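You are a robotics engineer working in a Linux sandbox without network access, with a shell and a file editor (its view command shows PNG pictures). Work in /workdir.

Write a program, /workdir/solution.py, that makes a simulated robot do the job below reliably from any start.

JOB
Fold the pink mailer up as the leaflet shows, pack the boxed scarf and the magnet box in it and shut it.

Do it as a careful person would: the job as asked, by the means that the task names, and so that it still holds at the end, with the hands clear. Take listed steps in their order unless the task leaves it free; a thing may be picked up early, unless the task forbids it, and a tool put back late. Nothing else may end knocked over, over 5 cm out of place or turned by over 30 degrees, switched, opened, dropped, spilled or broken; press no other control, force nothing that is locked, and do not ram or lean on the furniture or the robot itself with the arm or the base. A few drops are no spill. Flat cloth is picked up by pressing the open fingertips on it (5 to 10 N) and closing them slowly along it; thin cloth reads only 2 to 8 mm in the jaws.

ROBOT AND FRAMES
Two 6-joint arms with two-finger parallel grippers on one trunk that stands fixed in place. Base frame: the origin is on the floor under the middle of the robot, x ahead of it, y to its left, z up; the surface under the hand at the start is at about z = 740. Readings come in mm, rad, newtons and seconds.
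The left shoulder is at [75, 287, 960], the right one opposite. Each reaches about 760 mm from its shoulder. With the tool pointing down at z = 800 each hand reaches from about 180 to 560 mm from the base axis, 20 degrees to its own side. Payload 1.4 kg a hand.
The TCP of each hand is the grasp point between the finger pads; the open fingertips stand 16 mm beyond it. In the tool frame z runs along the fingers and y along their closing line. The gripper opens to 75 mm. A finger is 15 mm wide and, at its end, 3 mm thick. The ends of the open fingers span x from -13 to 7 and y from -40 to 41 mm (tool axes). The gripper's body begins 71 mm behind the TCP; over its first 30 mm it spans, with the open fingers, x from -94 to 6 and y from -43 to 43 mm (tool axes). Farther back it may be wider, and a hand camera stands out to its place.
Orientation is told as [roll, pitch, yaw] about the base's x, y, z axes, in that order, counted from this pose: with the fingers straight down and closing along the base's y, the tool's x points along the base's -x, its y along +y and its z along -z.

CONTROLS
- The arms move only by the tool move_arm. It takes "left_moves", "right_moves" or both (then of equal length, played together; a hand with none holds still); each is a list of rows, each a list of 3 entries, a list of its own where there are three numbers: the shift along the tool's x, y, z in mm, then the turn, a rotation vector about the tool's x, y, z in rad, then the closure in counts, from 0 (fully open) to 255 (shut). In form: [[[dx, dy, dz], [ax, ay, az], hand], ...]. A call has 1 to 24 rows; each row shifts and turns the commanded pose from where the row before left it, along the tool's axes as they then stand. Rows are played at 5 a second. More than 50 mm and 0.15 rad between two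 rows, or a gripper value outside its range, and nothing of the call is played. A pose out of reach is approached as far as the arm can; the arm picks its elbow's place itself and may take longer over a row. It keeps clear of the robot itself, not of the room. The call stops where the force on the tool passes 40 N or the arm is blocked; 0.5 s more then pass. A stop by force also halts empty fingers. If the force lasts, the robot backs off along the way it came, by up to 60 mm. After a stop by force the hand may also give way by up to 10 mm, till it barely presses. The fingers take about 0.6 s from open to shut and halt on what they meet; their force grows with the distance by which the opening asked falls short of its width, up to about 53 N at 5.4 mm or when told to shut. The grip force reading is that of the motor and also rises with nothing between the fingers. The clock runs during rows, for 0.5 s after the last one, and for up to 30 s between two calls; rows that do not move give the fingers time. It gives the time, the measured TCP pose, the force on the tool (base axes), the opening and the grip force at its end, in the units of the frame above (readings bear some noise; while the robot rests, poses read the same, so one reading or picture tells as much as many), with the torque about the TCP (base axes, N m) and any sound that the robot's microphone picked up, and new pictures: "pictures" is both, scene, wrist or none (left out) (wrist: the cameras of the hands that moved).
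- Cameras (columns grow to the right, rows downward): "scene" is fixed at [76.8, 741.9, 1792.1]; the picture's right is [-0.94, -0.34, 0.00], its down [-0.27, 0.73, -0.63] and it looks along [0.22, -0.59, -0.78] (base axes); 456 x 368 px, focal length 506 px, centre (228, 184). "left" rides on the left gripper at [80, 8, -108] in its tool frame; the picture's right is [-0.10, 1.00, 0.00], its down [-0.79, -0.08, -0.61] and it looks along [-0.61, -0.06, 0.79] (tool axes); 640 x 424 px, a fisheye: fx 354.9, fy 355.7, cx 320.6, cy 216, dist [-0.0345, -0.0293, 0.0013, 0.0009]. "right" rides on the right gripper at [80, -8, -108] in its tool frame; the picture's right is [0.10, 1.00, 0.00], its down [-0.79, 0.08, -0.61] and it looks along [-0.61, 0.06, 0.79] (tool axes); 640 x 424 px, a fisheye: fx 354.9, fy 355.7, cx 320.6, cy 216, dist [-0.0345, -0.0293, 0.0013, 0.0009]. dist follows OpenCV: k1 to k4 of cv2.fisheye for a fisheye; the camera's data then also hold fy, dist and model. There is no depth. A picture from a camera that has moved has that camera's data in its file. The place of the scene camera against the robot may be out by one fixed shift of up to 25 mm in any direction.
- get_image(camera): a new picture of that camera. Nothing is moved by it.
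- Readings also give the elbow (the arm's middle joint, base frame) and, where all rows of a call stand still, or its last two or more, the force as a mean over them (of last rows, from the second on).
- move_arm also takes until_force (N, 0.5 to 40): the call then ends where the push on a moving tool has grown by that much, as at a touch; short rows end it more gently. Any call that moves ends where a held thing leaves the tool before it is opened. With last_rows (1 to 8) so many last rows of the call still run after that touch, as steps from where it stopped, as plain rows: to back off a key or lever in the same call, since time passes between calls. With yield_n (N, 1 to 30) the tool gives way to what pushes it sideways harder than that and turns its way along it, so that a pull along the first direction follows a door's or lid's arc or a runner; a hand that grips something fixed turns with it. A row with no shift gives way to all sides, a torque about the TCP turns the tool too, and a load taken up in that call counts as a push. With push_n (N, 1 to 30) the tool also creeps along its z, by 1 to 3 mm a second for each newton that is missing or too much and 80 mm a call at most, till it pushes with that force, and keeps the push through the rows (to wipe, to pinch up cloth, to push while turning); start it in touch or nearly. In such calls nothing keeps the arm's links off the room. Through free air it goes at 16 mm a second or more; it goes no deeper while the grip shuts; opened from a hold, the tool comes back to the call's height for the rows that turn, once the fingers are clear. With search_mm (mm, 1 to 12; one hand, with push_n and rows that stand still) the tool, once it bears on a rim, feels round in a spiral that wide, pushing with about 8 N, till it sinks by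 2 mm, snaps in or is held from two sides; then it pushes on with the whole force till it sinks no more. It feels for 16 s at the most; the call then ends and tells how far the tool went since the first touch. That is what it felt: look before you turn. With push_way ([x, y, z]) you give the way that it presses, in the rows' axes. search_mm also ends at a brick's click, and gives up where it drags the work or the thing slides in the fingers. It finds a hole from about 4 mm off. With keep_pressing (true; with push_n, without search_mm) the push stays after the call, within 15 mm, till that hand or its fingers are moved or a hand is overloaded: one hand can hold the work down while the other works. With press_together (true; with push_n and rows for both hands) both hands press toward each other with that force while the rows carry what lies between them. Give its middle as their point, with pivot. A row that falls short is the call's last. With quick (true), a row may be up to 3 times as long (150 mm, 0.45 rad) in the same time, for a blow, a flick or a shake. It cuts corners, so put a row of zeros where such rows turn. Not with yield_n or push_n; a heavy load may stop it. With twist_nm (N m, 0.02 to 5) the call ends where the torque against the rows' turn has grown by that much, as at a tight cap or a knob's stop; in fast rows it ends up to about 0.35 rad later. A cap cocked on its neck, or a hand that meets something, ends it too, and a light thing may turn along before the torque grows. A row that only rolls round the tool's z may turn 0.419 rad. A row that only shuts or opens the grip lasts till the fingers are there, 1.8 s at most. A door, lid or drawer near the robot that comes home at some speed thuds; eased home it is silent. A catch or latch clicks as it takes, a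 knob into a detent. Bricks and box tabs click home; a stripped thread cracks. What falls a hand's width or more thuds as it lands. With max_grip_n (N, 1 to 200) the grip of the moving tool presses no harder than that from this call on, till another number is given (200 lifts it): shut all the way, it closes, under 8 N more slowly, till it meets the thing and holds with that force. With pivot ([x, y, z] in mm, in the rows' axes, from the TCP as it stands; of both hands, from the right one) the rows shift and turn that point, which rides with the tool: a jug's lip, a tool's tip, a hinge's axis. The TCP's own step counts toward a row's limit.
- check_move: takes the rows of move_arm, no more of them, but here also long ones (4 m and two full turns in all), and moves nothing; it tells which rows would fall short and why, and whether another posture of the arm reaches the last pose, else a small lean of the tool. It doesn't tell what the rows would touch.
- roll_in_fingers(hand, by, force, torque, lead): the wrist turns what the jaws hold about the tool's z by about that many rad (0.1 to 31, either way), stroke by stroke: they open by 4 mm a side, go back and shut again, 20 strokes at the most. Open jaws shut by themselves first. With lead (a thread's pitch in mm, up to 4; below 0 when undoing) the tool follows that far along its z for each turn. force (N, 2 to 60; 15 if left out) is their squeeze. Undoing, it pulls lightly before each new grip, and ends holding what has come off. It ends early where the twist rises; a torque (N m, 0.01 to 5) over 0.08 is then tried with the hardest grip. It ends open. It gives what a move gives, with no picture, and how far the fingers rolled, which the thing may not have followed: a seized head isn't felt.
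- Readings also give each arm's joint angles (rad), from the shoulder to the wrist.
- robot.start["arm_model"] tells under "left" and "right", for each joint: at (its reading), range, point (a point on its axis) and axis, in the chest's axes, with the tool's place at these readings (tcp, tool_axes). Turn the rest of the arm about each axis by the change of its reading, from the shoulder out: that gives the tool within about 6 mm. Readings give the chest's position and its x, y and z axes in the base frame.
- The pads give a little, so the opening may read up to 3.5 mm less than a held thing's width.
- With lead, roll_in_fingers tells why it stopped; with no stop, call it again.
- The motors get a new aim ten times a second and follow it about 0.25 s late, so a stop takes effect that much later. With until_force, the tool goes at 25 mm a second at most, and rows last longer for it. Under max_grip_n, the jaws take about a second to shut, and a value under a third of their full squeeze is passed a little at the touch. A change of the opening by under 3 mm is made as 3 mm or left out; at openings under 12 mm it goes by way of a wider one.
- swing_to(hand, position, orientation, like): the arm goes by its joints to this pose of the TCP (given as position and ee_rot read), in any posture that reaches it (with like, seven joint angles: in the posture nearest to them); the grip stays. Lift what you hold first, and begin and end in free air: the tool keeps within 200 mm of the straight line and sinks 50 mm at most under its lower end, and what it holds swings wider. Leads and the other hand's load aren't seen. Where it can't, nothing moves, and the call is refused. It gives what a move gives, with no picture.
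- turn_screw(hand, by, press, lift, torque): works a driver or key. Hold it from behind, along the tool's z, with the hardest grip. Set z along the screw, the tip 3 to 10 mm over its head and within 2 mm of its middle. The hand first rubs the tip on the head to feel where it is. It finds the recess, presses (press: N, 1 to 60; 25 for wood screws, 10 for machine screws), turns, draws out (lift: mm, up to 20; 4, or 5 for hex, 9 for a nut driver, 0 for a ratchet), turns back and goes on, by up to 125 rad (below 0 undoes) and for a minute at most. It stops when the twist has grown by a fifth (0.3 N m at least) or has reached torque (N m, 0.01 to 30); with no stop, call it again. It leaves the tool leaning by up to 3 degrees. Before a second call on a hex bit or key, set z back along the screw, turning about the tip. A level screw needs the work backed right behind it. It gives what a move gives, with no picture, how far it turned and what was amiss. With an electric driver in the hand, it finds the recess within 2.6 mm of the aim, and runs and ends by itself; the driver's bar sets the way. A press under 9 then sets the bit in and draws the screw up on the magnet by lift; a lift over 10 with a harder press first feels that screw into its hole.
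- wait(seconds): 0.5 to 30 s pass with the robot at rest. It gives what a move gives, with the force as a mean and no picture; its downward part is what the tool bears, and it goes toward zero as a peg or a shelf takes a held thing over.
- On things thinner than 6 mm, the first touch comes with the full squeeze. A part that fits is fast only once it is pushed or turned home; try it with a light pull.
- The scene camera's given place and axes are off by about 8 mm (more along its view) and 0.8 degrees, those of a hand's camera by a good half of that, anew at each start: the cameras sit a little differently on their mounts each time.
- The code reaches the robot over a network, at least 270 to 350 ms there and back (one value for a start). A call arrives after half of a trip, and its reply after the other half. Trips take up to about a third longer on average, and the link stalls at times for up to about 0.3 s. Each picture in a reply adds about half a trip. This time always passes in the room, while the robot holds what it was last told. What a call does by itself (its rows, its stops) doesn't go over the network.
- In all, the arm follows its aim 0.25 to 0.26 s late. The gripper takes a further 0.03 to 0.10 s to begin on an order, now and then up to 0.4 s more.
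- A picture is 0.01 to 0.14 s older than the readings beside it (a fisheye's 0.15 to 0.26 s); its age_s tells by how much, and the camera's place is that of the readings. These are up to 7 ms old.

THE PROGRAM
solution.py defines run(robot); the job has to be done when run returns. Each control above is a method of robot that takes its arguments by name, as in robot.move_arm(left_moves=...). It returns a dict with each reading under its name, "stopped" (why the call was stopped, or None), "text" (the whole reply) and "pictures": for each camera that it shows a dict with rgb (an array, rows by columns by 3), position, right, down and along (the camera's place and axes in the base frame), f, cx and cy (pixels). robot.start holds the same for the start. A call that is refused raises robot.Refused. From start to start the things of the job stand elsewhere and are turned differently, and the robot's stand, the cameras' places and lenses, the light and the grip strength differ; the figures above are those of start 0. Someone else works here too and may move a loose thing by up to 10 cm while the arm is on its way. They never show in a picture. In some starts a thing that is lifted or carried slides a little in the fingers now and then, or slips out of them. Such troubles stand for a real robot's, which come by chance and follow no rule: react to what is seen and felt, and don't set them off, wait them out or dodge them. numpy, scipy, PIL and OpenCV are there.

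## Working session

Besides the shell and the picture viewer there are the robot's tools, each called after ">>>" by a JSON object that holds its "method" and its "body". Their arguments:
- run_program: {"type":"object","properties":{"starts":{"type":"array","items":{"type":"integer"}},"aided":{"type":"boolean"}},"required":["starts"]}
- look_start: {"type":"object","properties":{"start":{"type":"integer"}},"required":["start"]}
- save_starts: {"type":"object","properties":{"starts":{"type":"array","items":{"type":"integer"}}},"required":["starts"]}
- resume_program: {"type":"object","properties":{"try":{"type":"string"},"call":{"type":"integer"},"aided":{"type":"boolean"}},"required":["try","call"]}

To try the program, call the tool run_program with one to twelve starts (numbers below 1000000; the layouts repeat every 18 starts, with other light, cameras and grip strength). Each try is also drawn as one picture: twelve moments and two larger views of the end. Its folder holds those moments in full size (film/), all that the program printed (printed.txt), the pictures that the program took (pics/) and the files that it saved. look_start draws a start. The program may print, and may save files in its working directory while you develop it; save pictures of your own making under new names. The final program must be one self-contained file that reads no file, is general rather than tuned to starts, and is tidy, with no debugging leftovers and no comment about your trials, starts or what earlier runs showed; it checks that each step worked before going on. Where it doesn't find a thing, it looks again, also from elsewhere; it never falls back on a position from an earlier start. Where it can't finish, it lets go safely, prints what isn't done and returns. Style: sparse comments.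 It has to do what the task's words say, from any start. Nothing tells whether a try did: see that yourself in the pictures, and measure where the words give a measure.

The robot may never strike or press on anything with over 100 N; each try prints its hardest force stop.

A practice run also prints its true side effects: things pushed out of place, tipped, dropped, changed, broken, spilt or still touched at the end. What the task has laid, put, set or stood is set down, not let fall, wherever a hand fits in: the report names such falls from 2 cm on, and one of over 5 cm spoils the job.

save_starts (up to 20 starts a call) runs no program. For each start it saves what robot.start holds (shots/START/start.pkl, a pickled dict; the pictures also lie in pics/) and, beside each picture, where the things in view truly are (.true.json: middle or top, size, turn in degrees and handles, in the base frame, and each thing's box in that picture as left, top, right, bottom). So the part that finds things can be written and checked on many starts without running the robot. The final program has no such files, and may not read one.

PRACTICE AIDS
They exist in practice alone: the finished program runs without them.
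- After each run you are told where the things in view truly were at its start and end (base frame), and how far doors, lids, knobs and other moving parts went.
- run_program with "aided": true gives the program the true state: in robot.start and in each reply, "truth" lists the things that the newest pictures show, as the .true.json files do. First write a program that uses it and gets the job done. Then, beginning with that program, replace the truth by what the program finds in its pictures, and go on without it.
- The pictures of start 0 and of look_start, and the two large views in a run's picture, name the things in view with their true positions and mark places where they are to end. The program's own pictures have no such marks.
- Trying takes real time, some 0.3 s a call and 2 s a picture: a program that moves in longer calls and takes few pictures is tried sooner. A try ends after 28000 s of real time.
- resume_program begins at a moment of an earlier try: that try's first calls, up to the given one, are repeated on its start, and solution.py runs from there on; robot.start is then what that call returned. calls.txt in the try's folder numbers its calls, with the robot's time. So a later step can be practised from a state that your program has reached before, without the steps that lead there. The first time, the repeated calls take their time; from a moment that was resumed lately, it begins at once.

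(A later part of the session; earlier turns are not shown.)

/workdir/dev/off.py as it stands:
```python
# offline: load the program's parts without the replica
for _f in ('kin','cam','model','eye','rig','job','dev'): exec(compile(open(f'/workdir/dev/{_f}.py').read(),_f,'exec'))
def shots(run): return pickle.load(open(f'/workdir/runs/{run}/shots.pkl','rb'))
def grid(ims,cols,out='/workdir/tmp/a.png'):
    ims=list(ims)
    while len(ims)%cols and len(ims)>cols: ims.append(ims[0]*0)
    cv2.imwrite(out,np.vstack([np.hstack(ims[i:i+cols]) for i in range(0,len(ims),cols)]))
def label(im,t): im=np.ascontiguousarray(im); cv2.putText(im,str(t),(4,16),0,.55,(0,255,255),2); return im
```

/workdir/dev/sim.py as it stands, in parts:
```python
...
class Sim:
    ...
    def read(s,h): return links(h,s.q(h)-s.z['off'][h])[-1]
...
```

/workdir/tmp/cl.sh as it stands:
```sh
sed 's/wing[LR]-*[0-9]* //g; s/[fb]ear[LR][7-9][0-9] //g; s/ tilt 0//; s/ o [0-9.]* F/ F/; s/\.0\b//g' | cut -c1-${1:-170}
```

```bash
cd /workdir && cat dev/eye.py; ls runs; ls runs/020_start1; cat runs/020_start1/out.txt | sh tmp/cl.sh | tail -70
```

```text
NAMES = list(PANELS)
SLOTS = [vec((17.6 * a, 79.3 * b, 1), (38.9 * a, 79.3 * b, 1), (38.9 * a, 83.5 * b, 1), (17.6 * a, 83.5 * b, 1))
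         for a in (1, -1) for b in (1, -1)]


def rim_samples(pitch=4.5):
    """Rows of panel, x, y, outward normal, and the panel across a crease (-1 at a cut edge, -2 at a slot)."""
    rows = []
    loops = [(name, vec(*PANELS[name][3]), 1) for name in NAMES] + [('floor', slot, -1) for slot in SLOTS]
    for name, loop, sense in loops:
        ends = np.roll(loop, -1, 0)
        turn = sense * np.sign((loop[:, 0] * ends[:, 1] - loop[:, 1] * ends[:, 0]).sum())
        near = [n for n in NAMES if name == PANELS[n][0] or n == PANELS[name][0]]
        for a, b in zip(loop, ends):
            d = b[:2] - a[:2]
            out, count = unit([d[1], -d[0]]) * turn, max(1, round(np.linalg.norm(d) / pitch))
            for k in range(count):
                p = a[:2] + d * (k + .5) / count
                across = [NAMES.index(n) for n in near if not a[2] and
                          cv2.pointPolygonTest(np.float32(PANELS[n][3])[:, :2].copy(), tuple(p + out), False) > 0]
                rows.append([NAMES.index(name), *p, *out, across[0] if across else -1 if sense > 0 else -2])
    return np.array(rows)


def half_planes():
    out = np.tile(vec(0, 0, -1), (len(NAMES), 12, 1))
    for k, name in enumerate(NAMES):
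        hull = cv2.convexHull(np.float32(PANELS[name][3])[:, :2].copy())[:, 0].astype(float)
        for i, (a, b) in enumerate(zip(hull, np.roll(hull, -1, 0))):
            n = unit([b[1] - a[1], a[0] - b[0]])
            out[k, i] = *n, -n @ a
    return out


def lineage(name):
    return [] if name == 'floor' else [name] + lineage(PANELS[name][0])


RIM, BOUNDS = rim_samples(), half_planes()
OWNER, ACROSS = RIM[:, 0].astype(int), RIM[:, 5].astype(int)
MOVES = np.array([[c in lineage(n) for c in CREASES] for n in NAMES])


def crossings(eye, points, F):
    """For each panel, how far beyond each point (mm) the sight line meets it; nan where it misses."""
    e = np.einsum('kji,kj->ki', F[:, :3, :3], eye - F[:, :3, 3]) - [0, 0, CARD / 2]
    far = np.linalg.norm(points - eye, axis=1)
    d = ((points - eye) / far[:, None]) @ F[:, :3, :3]
    t = -e[:, None, 2] / (d[..., 2] + 1e-9)
    at = e[:, None, :2] + d[..., :2] * t[..., None]
    inside = (at @ BOUNDS[:, :, :2].transpose(0, 2, 1) + BOUNDS[:, None, :, 2]).max(-1) < 0
    return np.where(inside & (t > 0), t - far, np.nan)


def strip(img, at, normal, steps):
    P = (at[:, None] + normal[:, None] * steps[:, None]).astype('float32')
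    return cv2.remap(img, P[..., 0], P[..., 1], cv2.INTER_LINEAR)


class Sight:
    """Fits the camera's place and the crease angles to the mailer's edges in one picture."""

    def __init__(self, view):
        self.view = view
        rgb = cv2.GaussianBlur(view.rgb.astype('float32'), (0, 0), .7)
        dark = cv2.morphologyEx((view.rgb.max(-1) < 80).astype('uint8'), cv2.MORPH_OPEN, np.ones((7, 7)))
        dark = cv2.dilate(dark, np.ones((7, 7)))
        dark[:3], dark[-3:], dark[:, :3], dark[:, -3:] = 1, 1, 1, 1
        self.layers = np.dstack([rgb[..., 0] - rgb[..., 1], rgb[..., 1], 1 - dark]).astype('float32')

    def outline(self, camera, angles):
        """The rim samples that should show as edges, their places and what lies behind them."""
        F = np.array(list(fold(dict(zip(CREASES, angles))).values()))
        eye, R = camera[:3, 3], F[OWNER, :3, :3]
        height = np.einsum('ki,ki->k', F[:, :3, 2], eye - F[:, :3, 3]) - CARD / 2
        local = np.c_[RIM[:, 1:3], CARD * (height[OWNER] > 0)]
        P = np.einsum('nij,nj->ni', R, local) + F[OWNER, :3, 3]
        out = np.einsum('nij,nj->ni', R[:, :, :2], RIM[:, 3:5])
        along = np.cross(out, R[:, :, 2])
        ray = P - eye
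        far = np.linalg.norm(ray, axis=1)
        side = np.cross(along, ray)
        side *= (np.sign((side * out).sum(1)) / np.linalg.norm(side, axis=1))[:, None]
        keep = (ACROSS < 0) | (height[OWNER] * height[ACROSS] < 0)
        keep &= (abs(height[OWNER]) > .1 * far) & (ray @ camera[:3, 2] > .3 * far)
        i = np.flatnonzero(keep)
        inner = crossings(eye, P[i] - .8 * out[i], F)
        inner[OWNER[i], np.arange(len(i))] = np.nan
        i = i[~(inner < 1).any(0)]
        beyond = crossings(eye, P[i] + 2.5 * side[i], F)
        clear = ~(beyond < -3).any(0)
        bare = np.isnan(beyond).all(0) | (ACROSS[i] == -2)
        faced = (ACROSS[i] == -1) & ((ray[i] * out[i]).sum(1) < -.35 * far[i])
        i, bare, faced = i[clear], bare[clear], faced[clear]
        return i, local[i], along[i], side[i], bare | faced

    def place(self, camera, angles, i, local):
        F = np.array(list(fold(dict(zip(CREASES, angles))).values()))
        P = np.einsum('nij,nj->ni', F[OWNER[i], :3, :3], local) + F[OWNER[i], :3, 3]
        return F, P, self.view.project(apply(inv(camera), P))

    def match(self, camera, angles, reach):
        i, local, along, side, pink = self.outline(camera, angles)
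        _, P, at = self.place(camera, angles, i, local)
        t, s = (self.view.project(apply(inv(camera), P + d)) - at for d in (along, side))
        n = np.c_[-t[:, 1], t[:, 0]] / (np.linalg.norm(t, axis=1)[:, None] + 1e-9)
        n *= np.sign((n * s).sum(1))[:, None]
        steps = np.arange(-reach - 1, reach + 1.01, .5)
        g = strip(self.layers, at, n, steps)
        drop = g[:, :-4] - g[:, 4:]
        edge = np.where(pink[:, None], drop[..., 0] / 14, np.hypot(drop[..., 0], drop[..., 1]) / 9)
        edge *= (g[:, 2:-2, 2] > .9) & (g[:, :-4, 0] > 12)
        k = np.clip((np.sqrt(np.maximum(edge, 0)) * (1 - .4 * (steps[2:-2] / reach) ** 2)).argmax(1), 1, edge.shape[1] - 2)
        lo, mid, hi = (edge[np.arange(len(i)), k + d] for d in (-1, 0, 1))
        off = steps[2:-2][k] + .5 * np.clip((hi - lo) / (2 * (2 * mid - hi - lo) + 1e-6), -.5, .5)
        shown = g[:, len(steps) // 2, 2] > .9
        return i, local, n, at + n * off[:, None], off, (mid > 1) * np.where(pink, 1, .5), shown * np.where(pink, 1, .5)

    def fit(self, camera, angles, loose, spread, reaches):
        """loose: how far the fingertip may be out (mm); spread: the same for each angle (degrees)."""
        first, guess = camera, angles
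        sigma = np.r_[[loose * .004] * 3, [loose] * 3, spread]
        for reach in reaches:
            i, local, n, found, _, weight, _ = self.match(camera, angles, reach)
            for _ in range(3):
                F, P, at = self.place(camera, angles, i, local)
                r = ((at - found) * n).sum(1)
                grad = np.stack([((self.view.project(apply(inv(camera), P + d)) - at) * n).sum(1)
                                 for d in np.eye(3) * .1], 1) * 10
                axes = np.array([F[k + 1, :3, :3] @ [*PANELS[c][2], 0] for k, c in enumerate(CREASES)])
                hinges = np.array([apply(F[k + 1], [*PANELS[c][1], CARD / 2]) for k, c in enumerate(CREASES)])
                bend = np.cross(P, grad) @ axes.T - grad @ np.cross(axes, hinges).T
                J = np.c_[-np.cross(P - camera[:3, 3], grad), -grad, np.radians(bend) * MOVES[OWNER[i]]]
                w = weight / (1 + (r / (reach / 5)) ** 2) / (reach / 2) ** 2
                error = np.r_[rv(camera[:3, :3] @ first[:3, :3].T), camera[:3, 3] - first[:3, 3], angles - guess]
                H = J.T @ (J * w[:, None]) + np.diag(sigma ** -2)
                x = np.linalg.solve(H, -J.T @ (r * w) - error / sigma ** 2)
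                camera, angles = frame(rm(x[:3]) @ camera[:3, :3], camera[:3, 3] + x[3:6]), angles + x[6:]
        i, _, _, _, off, weight, shown = self.match(camera, angles, 3)
        hits = weight * (abs(off) < 1.3)
        return dict(camera=camera, angles=angles, doubt=np.sqrt(np.diag(np.linalg.inv(H)))[6:],
                    hits=np.bincount(OWNER[i], hits, len(NAMES)), shown=np.bincount(OWNER[i], shown, len(NAMES)))


def nominal_lens(s):
    along = unit([-.6088, -.0596 * s, .7911])
    right = unit([-.0975 * s, .9952, 0])
    right = unit(right - along * (right @ along))
    return frame(np.c_[right, np.cross(along, right), along], [80, 7.8 * s + 1, -107.5])


def finger_outline(opening):
    corners = vec((9.1, 21.6, -58), (9.1, 21.4, -52), (9.1, 6, -15.2), (9.1, 1.44, 10.75), (9.1, -.9, 10.75),
                  (-2.9, -.9, 10.75), (-32.8, .15, -25))
    rows = []
    for s in (1, -1):
        V = (corners + [0, opening / 2, 0]) * [1, s, 1]
        for a, b, n in zip(V, V[1:], (3, 14, 10, 1, 4, 14) if opening > 30 else (3, 14, 10, 1)):
            rows += [np.r_[a + (b - a) * (k + 1) / (n + 1), unit(b - a) * s] for k in range(n)]
    return np.array(rows)


def find_lens(s, shots):
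    """The camera's place on the gripper, from the fingers' outline in (picture, opening) pairs."""
    base = nominal_lens(s)

    def lens(x):
        return frame(rm(x[:3] * .002) @ base[:3, :3], base[:3, 3] + x[3:])

    def shown(view, rows, x):
        at = view.project(apply(inv(lens(x)), rows[:, :3]))
        t = view.project(apply(inv(lens(x)), rows[:, :3] + rows[:, 3:])) - at
        n = np.c_[-t[:, 1], t[:, 0]] / np.linalg.norm(t, axis=1)[:, None]
        return at + n * .55, n

    def misfit(x, matches):
        return np.concatenate([((shown(view, rows, x)[0] - found) * n).sum(1) * good
                               for view, rows, found, n, good in matches] + [x * .25])

    x = np.zeros(6)
    for reach in (26, 14, 8, 5, 3):
        matches, steps = [], np.arange(-reach, reach + .01, .25)
        for view, opening in shots:
            rows = finger_outline(opening)
            at, n = shown(view, rows, x)
            g = strip(cv2.GaussianBlur(view.rgb.astype('float32'), (0, 0), .7), at, n, steps)
            rise = g[:, 6:] - g[:, :-6]
            edge = np.linalg.norm(rise, axis=-1) * (rise.sum(-1) > 0)
            matches.append((view, rows, at + n * steps[3:-3][edge.argmax(1)][:, None], n, edge.max(1) > 20))
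        x = least_squares(misfit, x, loss='soft_l1', f_scale=reach / 8, args=(matches,)).x
    return lens(x)
002_start0
003_start2
004_start2
005_start5
006_start5
007_start5
008_start5
009_start0
009_start1
009_start9
010_start1
010_start15
010_start17
010_start3
011_start1
011_start15
011_start3
012_start1
012_start15
012_start3
013_start1
013_start3
014_start13
014_start2
015_start2
016_start2
017_start2
017_start5
017_start7
017_start8
018_start0
018_start13
018_start7
018_start9
019_start0
019_start1
019_start13
019_start2
019_start5
019_start7
019_start9
020_start0
020_start1
020_start13
020_start2
020_start7
020_start9
calls.txt
film
film.png
out.txt
pics
printed.txt
shots.pkl
solution.py
states.pkl
 97 r look 188/238 tip [-91.7 129.3  23.1] moved [ 1.2 -2.8  1.7] fearR18 bearR-6 back66 bearL-12 lid3 tuck4 M [408, 32] -6
 103 r grip tip [-90.2  96.1  12.4] F [0.9, 0.4, 1.9] fearR43 bearR-6 back66 bearL-12 lid3 tuck4 M [408, 31] -6
 105 r turn 60 tip [-64.   98.   37.3] F [-0.5, 0.7, -5.7] fearR32 front51 bearR-6 back66 bearL-10 lid3 tuck4 M [408, 31] -6 tilt 1
 107 r turn 96 tip [-43.  101.9  37.9] F [-4.1, -0.9, -0.1] fearR13 front92 bearR-6 back66 outerL2 bearL-8 lid3 tuck4 M [410, 30] -6 tilt 2
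 109 r turn 65 tip [-53.9 100.2  34.4] F [4.5, 3.1, -5.5] fearR28 front66 bearR-6 back68 bearL-12 lid3 tuck4 M [410, 30] -6
 112 r look 166/197 tip [-62.8 144.5  71.1] moved [-7.3 -0.6 -1. ] fearR20 front47 bearR-6 back68 bearL-12 lid3 tuck4 M [410, 29] -5
=== s_front call 114 t 194 fearR20 front47 bearR-6 back68 bearL-12 tuck4
 119 r look 179/223 tip [-78.4 131.3  61.5] moved [-0.9 -1.6 -0.1] fearR20 front47 bearR-6 back68 bearL-12 tuck4 M [410, 29] -6
 123 r turn 120 tip [-39.4 101.7  35.3] F [-4.7, -3.7, 4.7] fearR-19 front119 bearR-6 back68 bearL-12 tuck4 M [412, 29] -5
 125 r turn 157 tip [-22.3  99.7  26.1] F [-11.4, -4, 8.1] fearR-33 front150 fearL-39 bearR-6 back68 bearL-12 tuck4 M [414, 29] -4
 128 r turn 97 tip [-50.7 101.3  38.6] F [4.1, 2.6, -5.1] fearR-11 front97 fearL-21 bearR-6 back69 bearL-12 tuck4 M [414, 29] -6
 131 r look 171/265 tip [-52.8 148.9  70.4] moved [-2.8 -0.1  2.3] fearR-7 front89 fearL-21 bearR-6 back69 bearL-12 tuck4 M [414, 29] -6
=== s_fover call 133 t 240 fearR-7 front89 fearL-21 bearR-6 back69 bearL-12 tuck4
 139 l look 124/142 tip [ 1.  49.8 22.5] moved [ 1.2  0.6 -2. ] fearR-7 front89 fearL-21 bearR-6 back69 bearL-12 tuck4 M [412, 30] -6
 145 r look 92/124 tip [-84.7 151.4  28.3] moved [0.9 1.7 0.4] fearR-7 front89 fearL-21 bearR-6 back69 bearL-12 tuck4 M [412, 30] -6
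 149 r swept 158 tip [-34.7  58.3  24.1] F [-1.9, -2.5, 2.4] fearR149 front77 fearL-21 bearR-6 back70 bearL-12 tuck4 M [415, 29] -5
 152 r look 131/162 tip [-23.5 170.3  95.2] moved [-8.1 -1.  -4.8] front77 fearL-21 bearR-6 back70 bearL-12 tuck4 M [415, 29] -5
 156 r nudged tip [ 59.9 111.2 124.9] F [9.7, 0.1, -1] front77 fearL-21 bearR-6 back83 bearL-12 tuck16 M [416, 29] -5
 159 r look 234/320 tip [  0.1 186.6 121.4] moved [ 1.1 -2.1  1.8] front77 fearL-21 bearR-6 back79 bearL-12 tuck16 M [416, 29] -5
 161 r look 80/90 tip [ 91.2 158.5  26.8] moved [2.2 3.7 1. ] front77 fearL-21 bearR-6 back79 bearL-12 tuck16 M [416, 29] -5
 166 r swept 158 tip [35.4 56.7 20.7] F [-4.3, -2.8, 4.2] front77 fearL-21 bearR148 back77 bearL-12 tuck16 M [416, 29] -5
 169 r look 132/169 tip [ 21.3 166.4  93. ] moved [-2.9 -3.1 -1.1] front77 fearL-21 back77 bearL-12 tuck16 M [416, 29] -5
=== s_ears1 call 171 t 326 front77 fearL-21 back77 bearL-12 tuck16
 176 r look 60/84 tip [ 3.8 50.5 18.5] moved [ 2.   1.8 -2. ] front77 fearL-21 back77 bearL-12 tuck16 M [416, 29] -5
 182 l look 92/109 tip [-97.5 144.8  25.2] moved [0.9 3.1 1.6] front77 fearL-21 back77 bearL-12 tuck16 M [417, 29] -5
 187 l swept 158 tip [-35.6  61.   21. ] F [-3.8, 1.2, 2] front78 fearL151 back77 bearL-12 tuck16 M [417, 29] -5
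 190 l look 135/162 tip [-20.7 172.2  91.3] moved [-1.7 -1.2 -1.4] front78 back77 bearL-12 tuck16 M [417, 29] -5
 192 l look 84/101 tip [ 83.3 153.7  21.1] moved [-4.8  0.2 -4. ] front78 back77 bearL-12 tuck16 M [417, 29] -5
 197 l swept 158 tip [43.4 54.  17.4] F [-3.9, 2, 3.4] front78 back74 bearL172 tuck16 M [418, 29] -5
 200 l look 139/178 tip [ 30.8 171.3  94.4] moved [ 2.9 -0.6  1.1] front78 back74 tuck16 M [418, 30] -5
=== s_ears2 call 202 t 391 front78 back74 tuck16
 205 l nudged tip [-55.7  69.5  40.4] F [-8.3, 2.2, 5] front92 back74 tuck16 M [422, 30] -7
 208 l look 150/206 tip [ -1.5 187.1 122.8] moved [-9.7 -1.4  0.9] front90 back74 tuck16 M [422, 31] -7
 211 l nudged tip [ 56.9 112.2 117. ] F [11.9, -0.8, -1.4] front90 back88 tuck32 M [422, 31] -7
 214 l look 138/186 tip [  3.5 186.5 117.4] moved [-0.  -1.6 -1.1] front90 back85 tuck32 M [422, 31] -7
=== s_nudge call 216 t 424 front90 back85 tuck32
 218 l look 98/132 tip [  9.2 194.3  19.5] moved [3.1 2.2 1.6] front90 back85 tuck32 M [422, 31] -7
 224 l pried tip [  1.7 171.6  58.7] F [0.5, 4.9, -2.1] front90 back85 outerL12 topL14 innerL13 tuck32 M [422, 31] -7
 226 l look 108/143 tip [ -2.1 200.8  66.1] moved [-0.4 -0.8  0. ] front90 back85 tuck32 M [422, 31] -7
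 228 l look 85/119 tip [ -3.4 195.4  23.1] moved [ 0.6  0.9 -0. ] front90 back85 tuck32 M [423, 31] -7
 234 l pried tip [  0.3 169.9  58.8] F [0.3, 4.4, -1.1] front90 back85 outerL10 topL17 innerL15 tuck32 M [423, 31] -6
 236 l look 104/139 tip [ -2.1 198.8  67.6] moved [-0.6 -0.9  0. ] front90 back85 topL2 innerL-2 tuck32 M [423, 31] -6
 238 l look 96/124 tip [ -6.  192.3  23.3] moved [0.9 0.6 0.1] front90 back85 topL2 innerL-2 tuck32 M [423, 31] -6
 244 l pried tip [  0.5 166.7  57.9] F [0.7, 3.9, -2.3] front90 back85 outerL6 topL28 innerL15 tuck32 M [423, 31] -6
 246 l look 100/128 tip [ -6.3 200.7  68.1] moved [-1.8 -0.9 -0.4] front90 back85 topL8 tuck32 M [423, 31] -6
 248 l look 88/126 tip [-19.6 230.5  14.5] moved [ 1.1 -1.1  1. ] front90 back85 topL8 tuck32 M [423, 31] -6
   ! 251 stopped in row 4 (left hand): the force on the tool passed its limit at 40 N (the readings are from after the stop); the commanded pose is now the measured one
 252 l roll  tip [-15.  212.    5.4] F [-3.7, -0.9, 3.1] front90 back84 topL11 tuck32 M [424, 27] -6
 254 l roll  tip [ -9.2 100.9  73.1] F [3, 2.4, 1.2] front89 back84 outerL69 topL53 innerL8 tuck32 M [426, 17] -7
 256 l roll  tip [-8.8 75.  56.2] F [0.3, 1, 5.5] front89 back84 outerL82 topL77 innerL10 tuck32 M [426, 17] -7
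 258 l roll  tip [-3.9 60.2 44. ] F [-5, 1.8, 8.1] front89 back87 outerL91 topL70 innerL42 bearL117 tuck32 M [426, 17] -7
 260 l roll  tip [-5.3 72.6 22.5] F [-4.7, 1.6, 2.1] front89 back86 outerL89 topL79 innerL85 tuck32 M [427, 18] -7
 262 l roll  tip [-5.2 73.6 21.1] F [-4.3, 0.8, 3.3] front89 back85 outerL89 topL79 innerL89 tuck32 M [427, 23] -7
 267 l lean  tip [-5.7 76.2 20.5] F [-3.5, 3.1, 2.4] front89 back85 outerL89 topL75 innerL96 tuck32 M [427, 25] -8
 269 l pinch  tip [-5.7 76.3 20.7] F [-0.2, 0.7, 0.5] front89 back85 outerL89 topL75 innerL96 tuck32 M [427, 25] -8
 271 l pinch  tip [-6.2 79.5 20.7] F [-1.1, 0.2, 3.3] front89 back85 outerL90 topL70 innerL110 tuck32 M [427, 25] -7
 273 l look 40/64 tip [-15.2  75.7  19.2] moved [-6.9 -5.6 -2. ] front89 back85 outerL88 topL65 innerL93 tuck32 M [426, 35] -8
Traceback (most recent call last):
  File "solution.py", line 989, in harness
    try: job = cls(robot); body(job)
                           ~~~~^^^^^
  File "solution.py", line 1019, in body
    f(j); j.mark(f.__name__)
    ~^^^
  File "solution.py", line 1009, in s_side1
    w = j.worker().other; j.roll_side(w); j.park(w)
                          ~~~~~~~~~~~^^^
  File "solution.py", line 890, in roll_side
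    raise Trouble('a side did not latch')
<run_path>.Trouble: a side did not latch
```

View /workdir/start0/pics/000_scene.png

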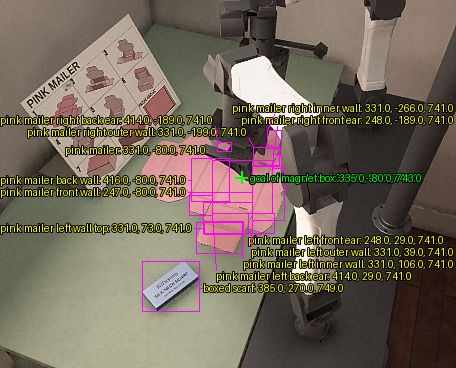

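```bash
cd /workdir && cat > tmp/v1.py <<'E'
exec(open('/workdir/dev/off.py').read())
S=shots('020_start1'); print([(z['n'],z.get('note','look')) for z in S[-14:]])
grid([label(z['pic']['rgb'][...,::-1],f"{z['n']} {z.get('note','look')}") for z in S[-9:]],3)
E
python tmp/v1.py; ls tmp | head -100; cat shots/0/pics/000_scene.true.json | head -c 2500
```

```text
[(238, 'look'), (244, 'pried'), (246, 'look'), (248, 'look'), (252, 'roll '), (254, 'roll '), (256, 'roll '), (258, 'roll '), (260, 'roll '), (262, 'roll '), (267, 'lean '), (269, 'pinch '), (271, 'pinch '), (273, 'look')]
a.png
a.txt
b.png
b.txt
ba.py
c.txt
c1.py
cl.sh
d.txt
dbg.py
film_a.pkl
film_b.pkl
film_c.pkl
film_d.pkl
film_g14.pkl
film_g30.pkl
fing.py
fr.py
hand.py
kin.py
kp.py
o1.txt
o2.txt
poses003.pkl
reach.py
s1.py
s2.py
scenes0.png
scenes1.png
seq.py
st.pkl
st2.pkl
st_a_s_b90.pkl
st_a_s_back.pkl
st_a_s_bear.pkl
st_a_s_blift.pkl
st_a_s_bover.pkl
st_a_s_bwedge.pkl
st_a_s_ears1.pkl
st_a_s_ears2.pkl
st_a_s_f90.pkl
st_a_s_fear.pkl
st_a_s_flift.pkl
st_a_s_fover.pkl
st_a_s_front.pkl
st_a_s_nudge.pkl
st_a_s_side.pkl
st_a_s_side1.pkl
st_a_s_side2.pkl
st_a_s_slide.pkl
st_a_s_square.pkl
st_a_s_survey.pkl
st_a_s_wing.pkl
st_b_s_back.pkl
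st_b_s_ears1.pkl
st_b_s_ears2.pkl
st_b_s_fear.pkl
st_b_s_flift.pkl
st_b_s_fover.pkl
st_b_s_front.pkl
st_b_s_nudge.pkl
st_b_s_side1.pkl
st_b_s_side2.pkl
st_b_s_square.pkl
st_b_s_survey.pkl
st_c_s_back.pkl
st_c_s_ears1.pkl
st_c_s_ears2.pkl
st_c_s_fover.pkl
st_c_s_front.pkl
st_c_s_nudge.pkl
st_c_s_side1.pkl
st_c_s_side2.pkl
st_c_s_square.pkl
st_c_s_survey.pkl
st_d_s_back.pkl
st_d_s_ears1.pkl
st_d_s_ears2.pkl
st_d_s_fover.pkl
st_d_s_front.pkl
st_d_s_nudge.pkl
st_d_s_side1.pkl
st_d_s_side2.pkl
st_d_s_square.pkl
st_d_s_survey.pkl
st_g14_s_bear.pkl
st_g14_s_blift.pkl
st_g30_s_bear.pkl
st_g30_s_blift.pkl
t.py
t2.py
v1.py
{"time_s": 0.0, "things": [{"name": "pink mailer", "centre": [331.0, -80.0, 741.0], "size": [176.0, 108.0, 3.0], "yaw": -90.0, "tilt": 0, "foot_top_z": [740.0, 743.0], "box": [212, 160, 272, 213]}, {"name": "boxed scarf", "centre": [385.0, 270.0, 749.0], "size": [120.0, 54.0, 18.0], "yaw": -118.0, "tilt": 0, "foot_top_z": [740.0, 758.0], "box": [142, 261, 199, 311]}, {"name": "pink mailer inside", "top": [335.0, -80.0, 743.0], "size": [132.0, 81.0], "yaw": -90.0}, {"name": "magnet box", "centre": [381.0, -399.0, 748.0], "size": [72.0, 46.0, 16.0], "yaw": -89.0, "tilt": 0, "foot_top_z": [740.0, 756.0]}, {"name": "pink mailer right front ear", "centre": [248.0, -189.0, 741.0], "handles": [[252.0, -207.0, 741.0]], "moves": "turns", "axis": [-1.0, 0.0, 0.0], "pivot": [246.0, -165.0, 741.0], "now": -0.0, "shut_open": [90.0, 0.0], "box": [273, 154, 281, 168]}, {"name": "pink mailer left front ear", "centre": [248.0, 29.0, 741.0], "handles": [[252.0, 47.0, 741.0]], "moves": "turns", "axis": [1.0, 0.0, 0.0], "pivot": [246.0, 5.0, 741.0], "now": -0.0, "shut_open": [90.0, 0.0], "box": [248, 213, 274, 233]}, {"name": "pink mailer right outer wall", "centre": [331.0, -199.0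, 741.0], "moves": "turns", "axis": [-1.0, 0.0, 0.0], "pivot": [331.0, -168.0, 741.0], "now": -0.0, "shut_open": [90.0, 0.0], "box": [253, 147, 279, 165]}, {"name": "pink mailer right wall top", "centre": [331.0, -233.0, 741.0], "moves": "turns", "axis": [-1.0, 0.0, 0.0], "pivot": [331.0, -229.0, 741.0], "now": 0.0, "shut_open": [90.0, 0.0]}, {"name": "pink mailer left wall top", "centre": [331.0, 73.0, 741.0], "moves": "turns", "axis": [1.0, 0.0, 0.0], "pivot": [331.0, 69.0, 741.0], "now": 0.0, "shut_open": [90.0, 0.0], "box": [204, 221, 243, 234]}, {"name": "pink mailer left outer wall", "centre": [331.0, 39.0, 741.0], "moves": "turns", "axis": [1.0, 0.0, 0.0], "pivot": [331.0, 8.0, 741.0], "now": -0.0, "shut_open": [90.0, 0.0], "box": [203, 202, 252, 233]}, {"name": "pink mailer left inner wall", "centre": [331.0, 106.0, 741.0], "handles": [[331.0, 129.0, 741.0]], "moves": "turns", "axis": [1.0, 0.0, 0.0], "pivot": [331.0, 76.0, 741.0], "now": 0.0, "shut_open": [90.0, 0.0], "box": [196, 222, 242, 253]}, {"name": "pink mailer front wall", "centre": [247.0, -80.0, 741.0], "moves": "turns", "axis": [0.0, 1.0, 0.0], "pivot": [277.0, -80.0, 741.0], "now": 0.0, "shut_open": [90.0, 0.0], "box": [252, 166, 284, 220]}, {"name": "pink mailer right inner wall", "centre": [331.0, -266.0, 741.0], "handles": [
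```

View /workdir/tmp/a.png

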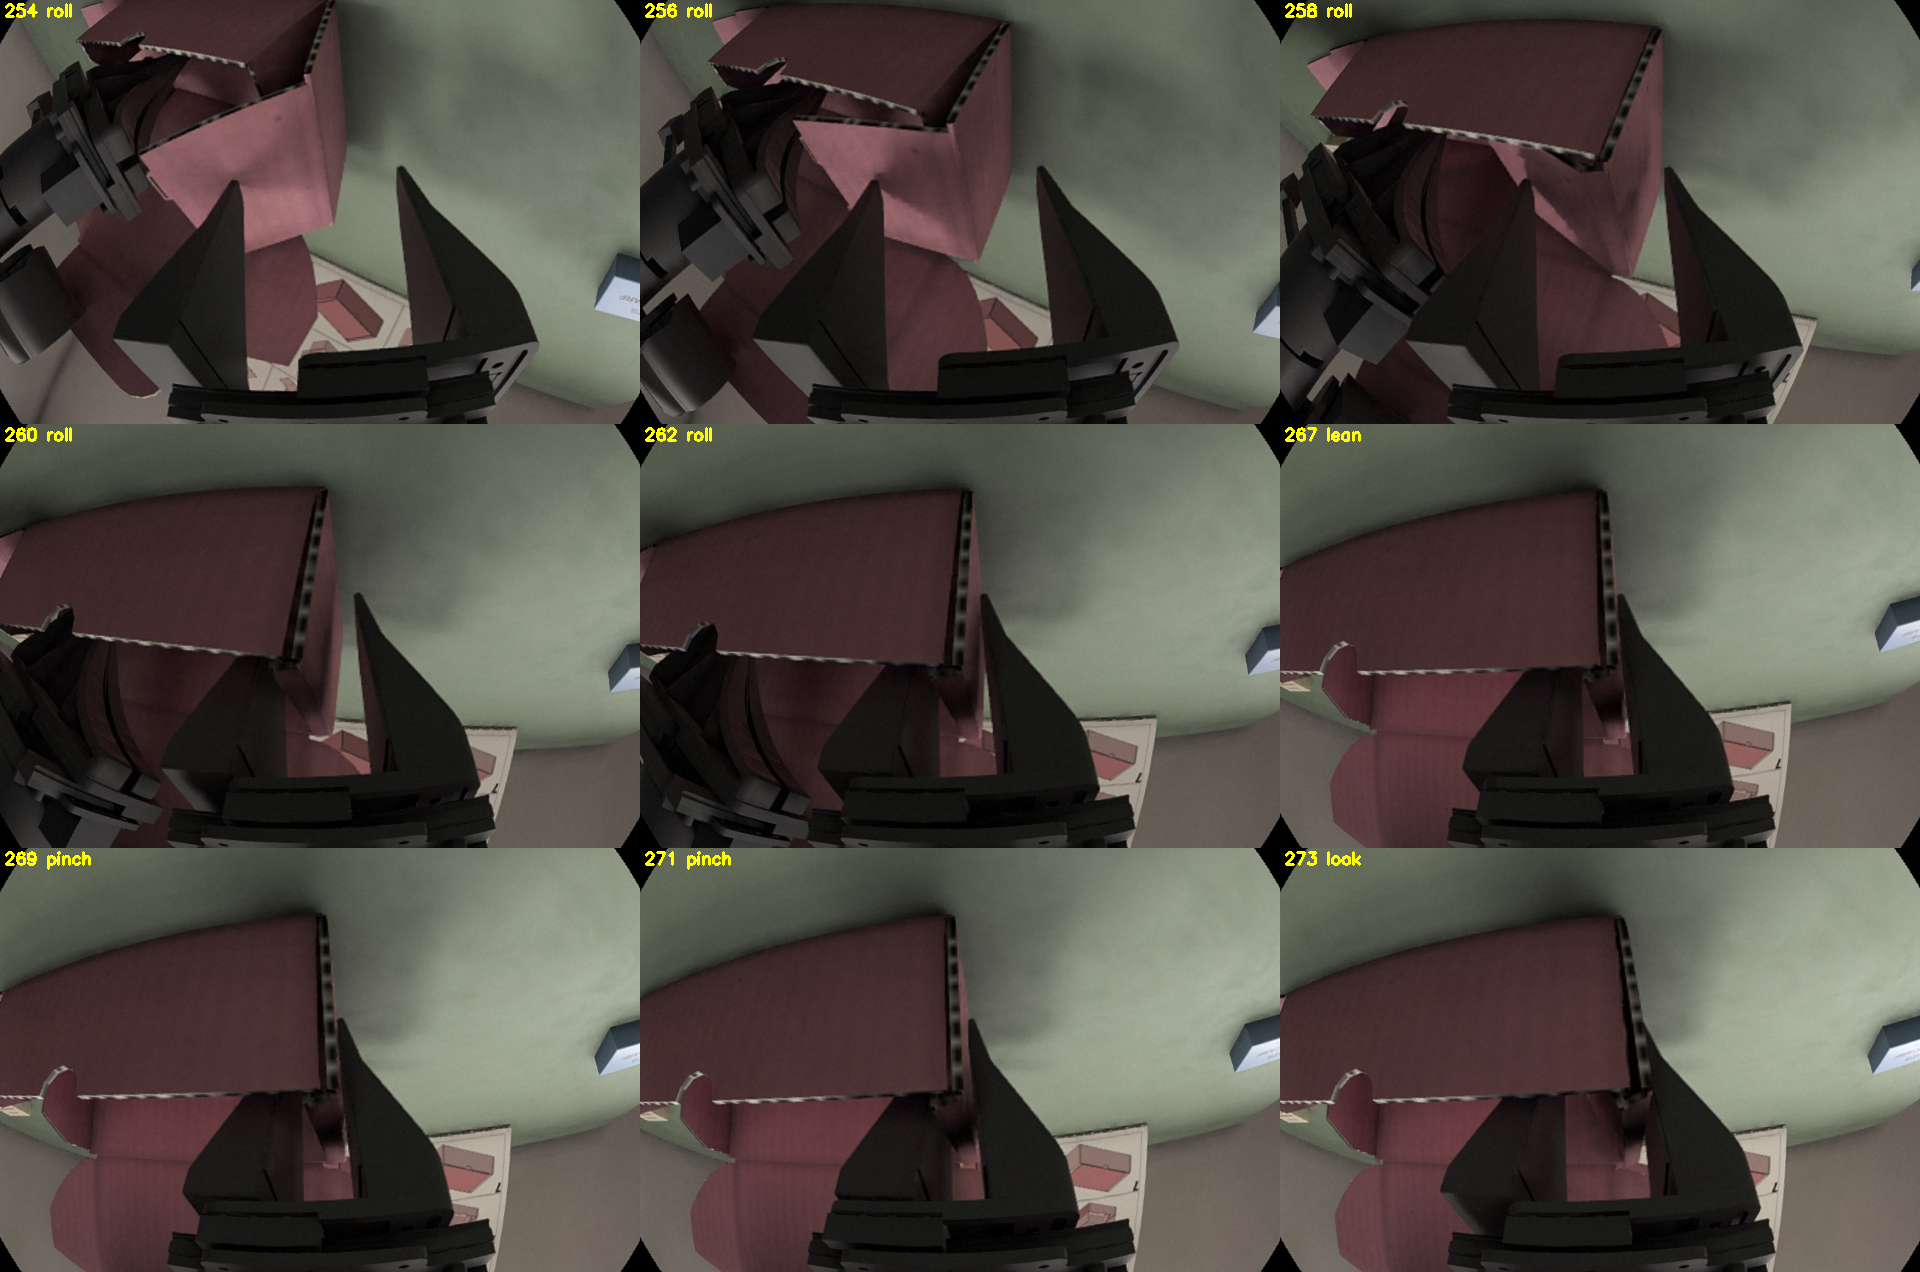

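```bash
cd /workdir && tail -22 runs/020_start1/out.txt | head -12 | cut -c1-260; cat runs/020_start1/printed.txt | tail -20; sed -n 245,275p runs/020_start1/calls.txt | cut -c1-200
```

```text
 254 l roll  tip [ -9.2 100.9  73.1] o 64.1 F [3.0, 2.4, 1.2] fearR85 front89 fearL88 bearR84 back84 outerL69 topL53 innerL8 bearL98 wingR7 tuck32 M [426.0, 17.0] -7 tilt 0
 256 l roll  tip [-8.8 75.  56.2] o 64.2 F [0.3, 1.0, 5.5] fearR85 front89 fearL89 bearR84 back84 outerL82 topL77 innerL10 bearL98 wingR7 tuck32 M [426.0, 17.0] -7 tilt 0
 258 l roll  tip [-3.9 60.2 44. ] o 54.1 F [-5.0, 1.8, 8.1] fearR85 front89 fearL95 bearR84 back87 outerL91 topL70 innerL42 bearL117 wingR7 tuck32 M [426.0, 17.0] -7 tilt 0
 260 l roll  tip [-5.3 72.6 22.5] o 29.8 F [-4.7, 1.6, 2.1] fearR85 front89 fearL89 bearR84 back86 outerL89 topL79 innerL85 bearL89 wingR7 tuck32 M [427.0, 18.0] -7 tilt 0
 262 l roll  tip [-5.2 73.6 21.1] o 18.8 F [-4.3, 0.8, 3.3] fearR85 front89 fearL89 bearR84 back85 outerL89 topL79 innerL89 bearL89 wingR7 tuck32 M [427.0, 23.0] -7 tilt 0
 267 l lean  tip [-5.7 76.2 20.5] o 16.1 F [-3.5, 3.1, 2.4] fearR85 front89 fearL89 bearR84 back85 outerL89 topL75 innerL96 bearL89 wingR7 tuck32 M [427.0, 25.0] -8 tilt 0
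 269 l pinch  tip [-5.7 76.3 20.7] o 16.0 F [-0.2, 0.7, 0.5] fearR85 front89 fearL89 bearR84 back85 outerL89 topL75 innerL96 bearL89 wingR7 tuck32 M [427.0, 25.0] -8 tilt 0
 271 l pinch  tip [-6.2 79.5 20.7] o 8.6 F [-1.1, 0.2, 3.3] fearR85 front89 fearL90 bearR84 back85 outerL90 topL70 innerL110 bearL90 wingR7 tuck32 M [427.0, 25.0] -7 tilt 0
 273 l look 40/64 tip [-15.2  75.7  19.2] moved [-6.9 -5.6 -2. ] fearR85 front89 fearL89 bearR84 back85 outerL88 topL65 innerL93 bearL89 wingR7 tuck32 M [426.0, 35.0] -8 tilt 0
Traceback (most recent call last):
  File "solution.py", line 989, in harness
    try: job = cls(robot); body(job)
  File "solution.py", line 1009, in s_side1
    w = j.worker().other; j.roll_side(w); j.park(w)
                          ~~~~~~~~~~~^^^
  File "solution.py", line 890, in roll_side
    raise Trouble('a side did not latch')
<run_path>.Trouble: a side did not latch

245 472.5 s move_arm
246 472.9 s get_image
247 475.4 s move_arm
248 475.8 s get_image
249 477.5 s move_arm
250 479.0 s move_arm
251 480.5 s move_arm
252 480.9 s get_image
253 485.1 s move_arm
254 485.4 s get_image
255 487.4 s move_arm
256 487.8 s get_image
257 489.9 s move_arm
258 490.2 s get_image
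259 491.9 s move_arm
260 492.3 s get_image
261 493.7 s move_arm
262 494.0 s get_image
263 495.6 s move_arm
264 497.6 s move_arm
265 500.5 s move_arm
266 501.8 s move_arm
267 502.1 s get_image
268 504.1 s move_arm
269 504.5 s get_image
270 506.5 s move_arm
271 506.8 s get_image
272 508.4 s move_arm
273 508.8 s get_image
```

```bash
cd /workdir && cat > tmp/v1.py <<'E'
exec(open('/workdir/dev/off.py').read())
S={z['n']:z for z in shots('020_start1')}
def crop(n,x,y,w=110,h=110,k=5):
    im=S[n]['pic']['rgb'][y:y+h,x:x+w,::-1].astype('float32'); im=np.clip((im/255)**.6*300,0,255).astype('uint8')
    return label(cv2.resize(im,None,fx=k,fy=k,interpolation=cv2.INTER_CUBIC),n)
grid([crop(254,120,130),crop(269,290,235),crop(271,275,235)],3)
E
python tmp/v1.py
```

```text
(no output)
```

View /workdir/tmp/a.png

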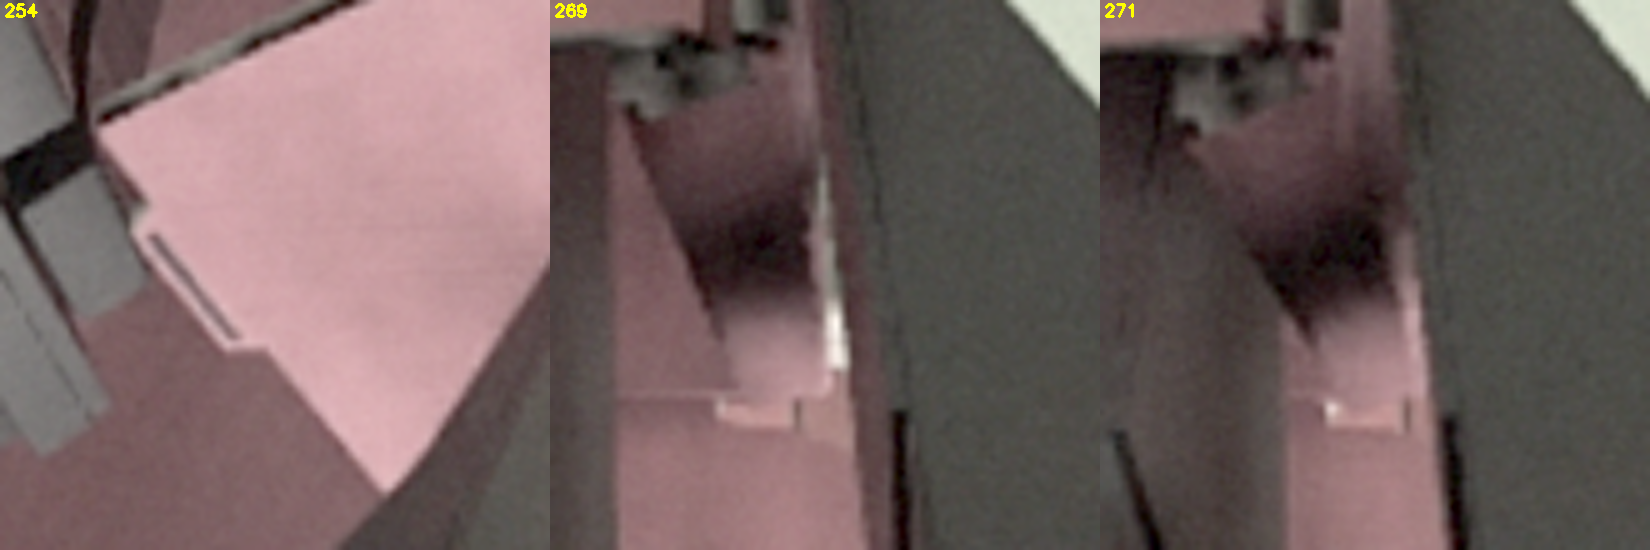

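```bash
cd /workdir && for s in 0 2 9 13; do echo start $s; sed -n '/=== s_nudge/,$p' runs/020_start$s/out.txt | grep -v '^  [ F]\|Traceback' | sh tmp/cl.sh 150 | head -24; done
```

```text
start 0
=== s_nudge call 259 t 496 front90 back84 tuck15
 261 r look 127/158 tip [  2.2 198.5  11. ] moved [1.4 2.3 0.1] front90 back84 tuck15 M [432, -66] -7
 267 r pried tip [  2.  169.3  60. ] F [-0.2, -5.1, -2.5] outerR12 topR14 front90 innerR14 back84 tuck15 M [432, -66] -8
 269 r look 117/172 tip [  8.3 200.1  65.8] moved [-1.4 -0.8 -1.6] front89 back84 tuck15 M [432, -66] -8
 271 r look 114/148 tip [ 15.3 193.2  23.4] moved [1.6 1.  1.5] front89 back84 tuck15 M [432, -66] -8
 277 r pried tip [  3.5 167.8  62. ] F [-0.3, -4.4, -2.1] outerR13 topR15 front89 innerR14 back84 tuck15 M [432, -66] -8
 279 r look 120/172 tip [  7.1 201.8  67.7] moved [-1.7 -0.5 -1.3] front89 back84 tuck15 M [432, -66] -8
 281 r look 120/151 tip [ 15.5 193.3  23. ] moved [2.1 0.3 1.3] front89 back84 tuck15 M [432, -66] -8
 287 r pried tip [  5.1 166.2  60.4] F [-0.6, -4.5, -2.3] outerR9 topR21 front89 innerR15 back84 tuck15 M [433, -66] -8
 289 r look 120/166 tip [  8.  201.3  66.7] moved [-2.1 -0.9 -1.2] topR4 front89 innerR-2 back84 tuck15 M [433, -66] -8
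<run_path>.Trouble: a side would not lift off the table
start 2
=== s_nudge call 239 t 456 front91 back88 wingR5
 241 r look 114/138 tip [  5.  197.7  14. ] moved [0.8 2.2 0.8] front91 back88 M [445, -34] 4
 247 r pried tip [  3.1 170.4  59.1] F [1.3, -3.9, -3] outerR12 topR14 innerR13 front90 back88 M [446, -34] 4
 249 r look 110/178 tip [  5.4 198.3  64. ] moved [-1.2 -0.5 -0.5] front90 back88 M [446, -34] 4
 251 r look 122/172 tip [ 12.8 191.5  23.9] moved [1.6 0.7 0.5] front90 back88 M [446, -34] 4
 257 r pried tip [  4.  168.7  60.5] F [0.7, -4.4, -1.8] outerR12 topR15 innerR14 front90 back88 M [446, -34] 4
 259 r look 107/169 tip [  5.4 199.5  66.6] moved [-1.3 -0.3 -1. ] front90 back88 M [446, -34] 4
 261 r look 119/165 tip [ 12.5 191.1  22.9] moved [1.1 0.4 0.9] front90 back88 M [446, -34] 4
 267 r pried tip [  3.8 166.7  60.1] F [1.5, -4.6, -2.4] outerR9 topR22 innerR14 front90 back88 M [446, -34] 4
 269 r look 126/178 tip [  5.2 198.8  65.6] moved [-0.7 -0.4 -1.3] topR5 front90 back88 M [446, -34] 4
<run_path>.Trouble: a side would not lift off the table
start 9
=== s_nudge call 262 t 493 front90 back86 tuck2
 264 l look 89/128 tip [  1.2 199.2  21.9] moved [-0.7  4.1  0.3] front90 back86 tuck2 M [423, 79] -6
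 270 l pried tip [  4.1 172.9  59.5] F [1, 2.4, -4.3] outerL15 topL11 front89 innerL10 back86 tuck2 M [423, 80] -6
 272 l look 96/136 tip [  4.9 205.1  63. ] moved [-2.6 -1.4 -2. ] front89 back86 tuck2 M [423, 80] -6
 274 l look 84/122 tip [  8.  198.7  22.1] moved [2.2 1.4 1.8] front89 back86 tuck2 M [423, 80] -6
 280 l pried tip [  4.5 170.9  60.4] F [1, 3.7, -3.7] outerL13 topL13 front89 innerL12 back86 tuck2 M [423, 80] -6
 282 l look 94/132 tip [  4.7 204.5  62.9] moved [-1.6 -1.7 -1.8] front89 back86 tuck2 M [423, 80] -6
 284 l look 101/138 tip [ 10.1 198.5  25. ] moved [1.7 1.3 2.1] front89 back86 tuck2 M [423, 80] -6
 290 l pried tip [  4.6 169.3  60.1] F [1.1, 5.1, -2.3] outerL12 topL14 front89 innerL14 back86 tuck2 M [424, 80] -6
 292 l look 91/138 tip [  5.9 203.8  63.7] moved [-1.3 -1.  -1.8] front89 back86 tuck2 M [424, 80] -6
<run_path>.Trouble: a side would not lift off the table
start 13
=== s_nudge call 225 t 428 front84 back87 wingR-21
 227 l look 68/97 tip [-13.  200.1  13.2] moved [ 0.5  7.3 -1.6] front84 back87 M [400, 3] 9
 233 l pried tip [  7.6 161.7  68.5] F [0.2, 0.3, -4.7] front84 back87 M [401, 3] 9
 235 l look 85/130 tip [  0.6 205.2  63.4] moved [-1.2 -0.7 -2.5] front84 back87 M [401, 3] 9
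 237 l look 80/111 tip [  2.  199.7  24.8] moved [2.5 0.8 2.6] front84 back87 M [401, 3] 9
 243 l pried tip [  5.8 161.3  63.6] F [0.2, 0.5, -4.1] front84 back87 M [401, 1] 9
 245 l look 86/130 tip [  0.9 207.4  66.9] moved [-2.4  1.2 -2.9] front84 back87 M [401, 1] 9
 247 l look 68/98 tip [  3.8 198.6  25.9] moved [2.5 0.6 2.6] front84 back87 M [401, 1] 9
 253 l pried tip [  5.9 157.7  63.2] F [1.7, -0.1, -4.1] front84 back86 M [404, -4] 10
 255 l look 98/168 tip [  4.2 210.6  68.5] moved [-2.4  4.8 -3. ] front84 back86 M [404, -4] 10
<run_path>.Trouble: a side would not lift off the table
```

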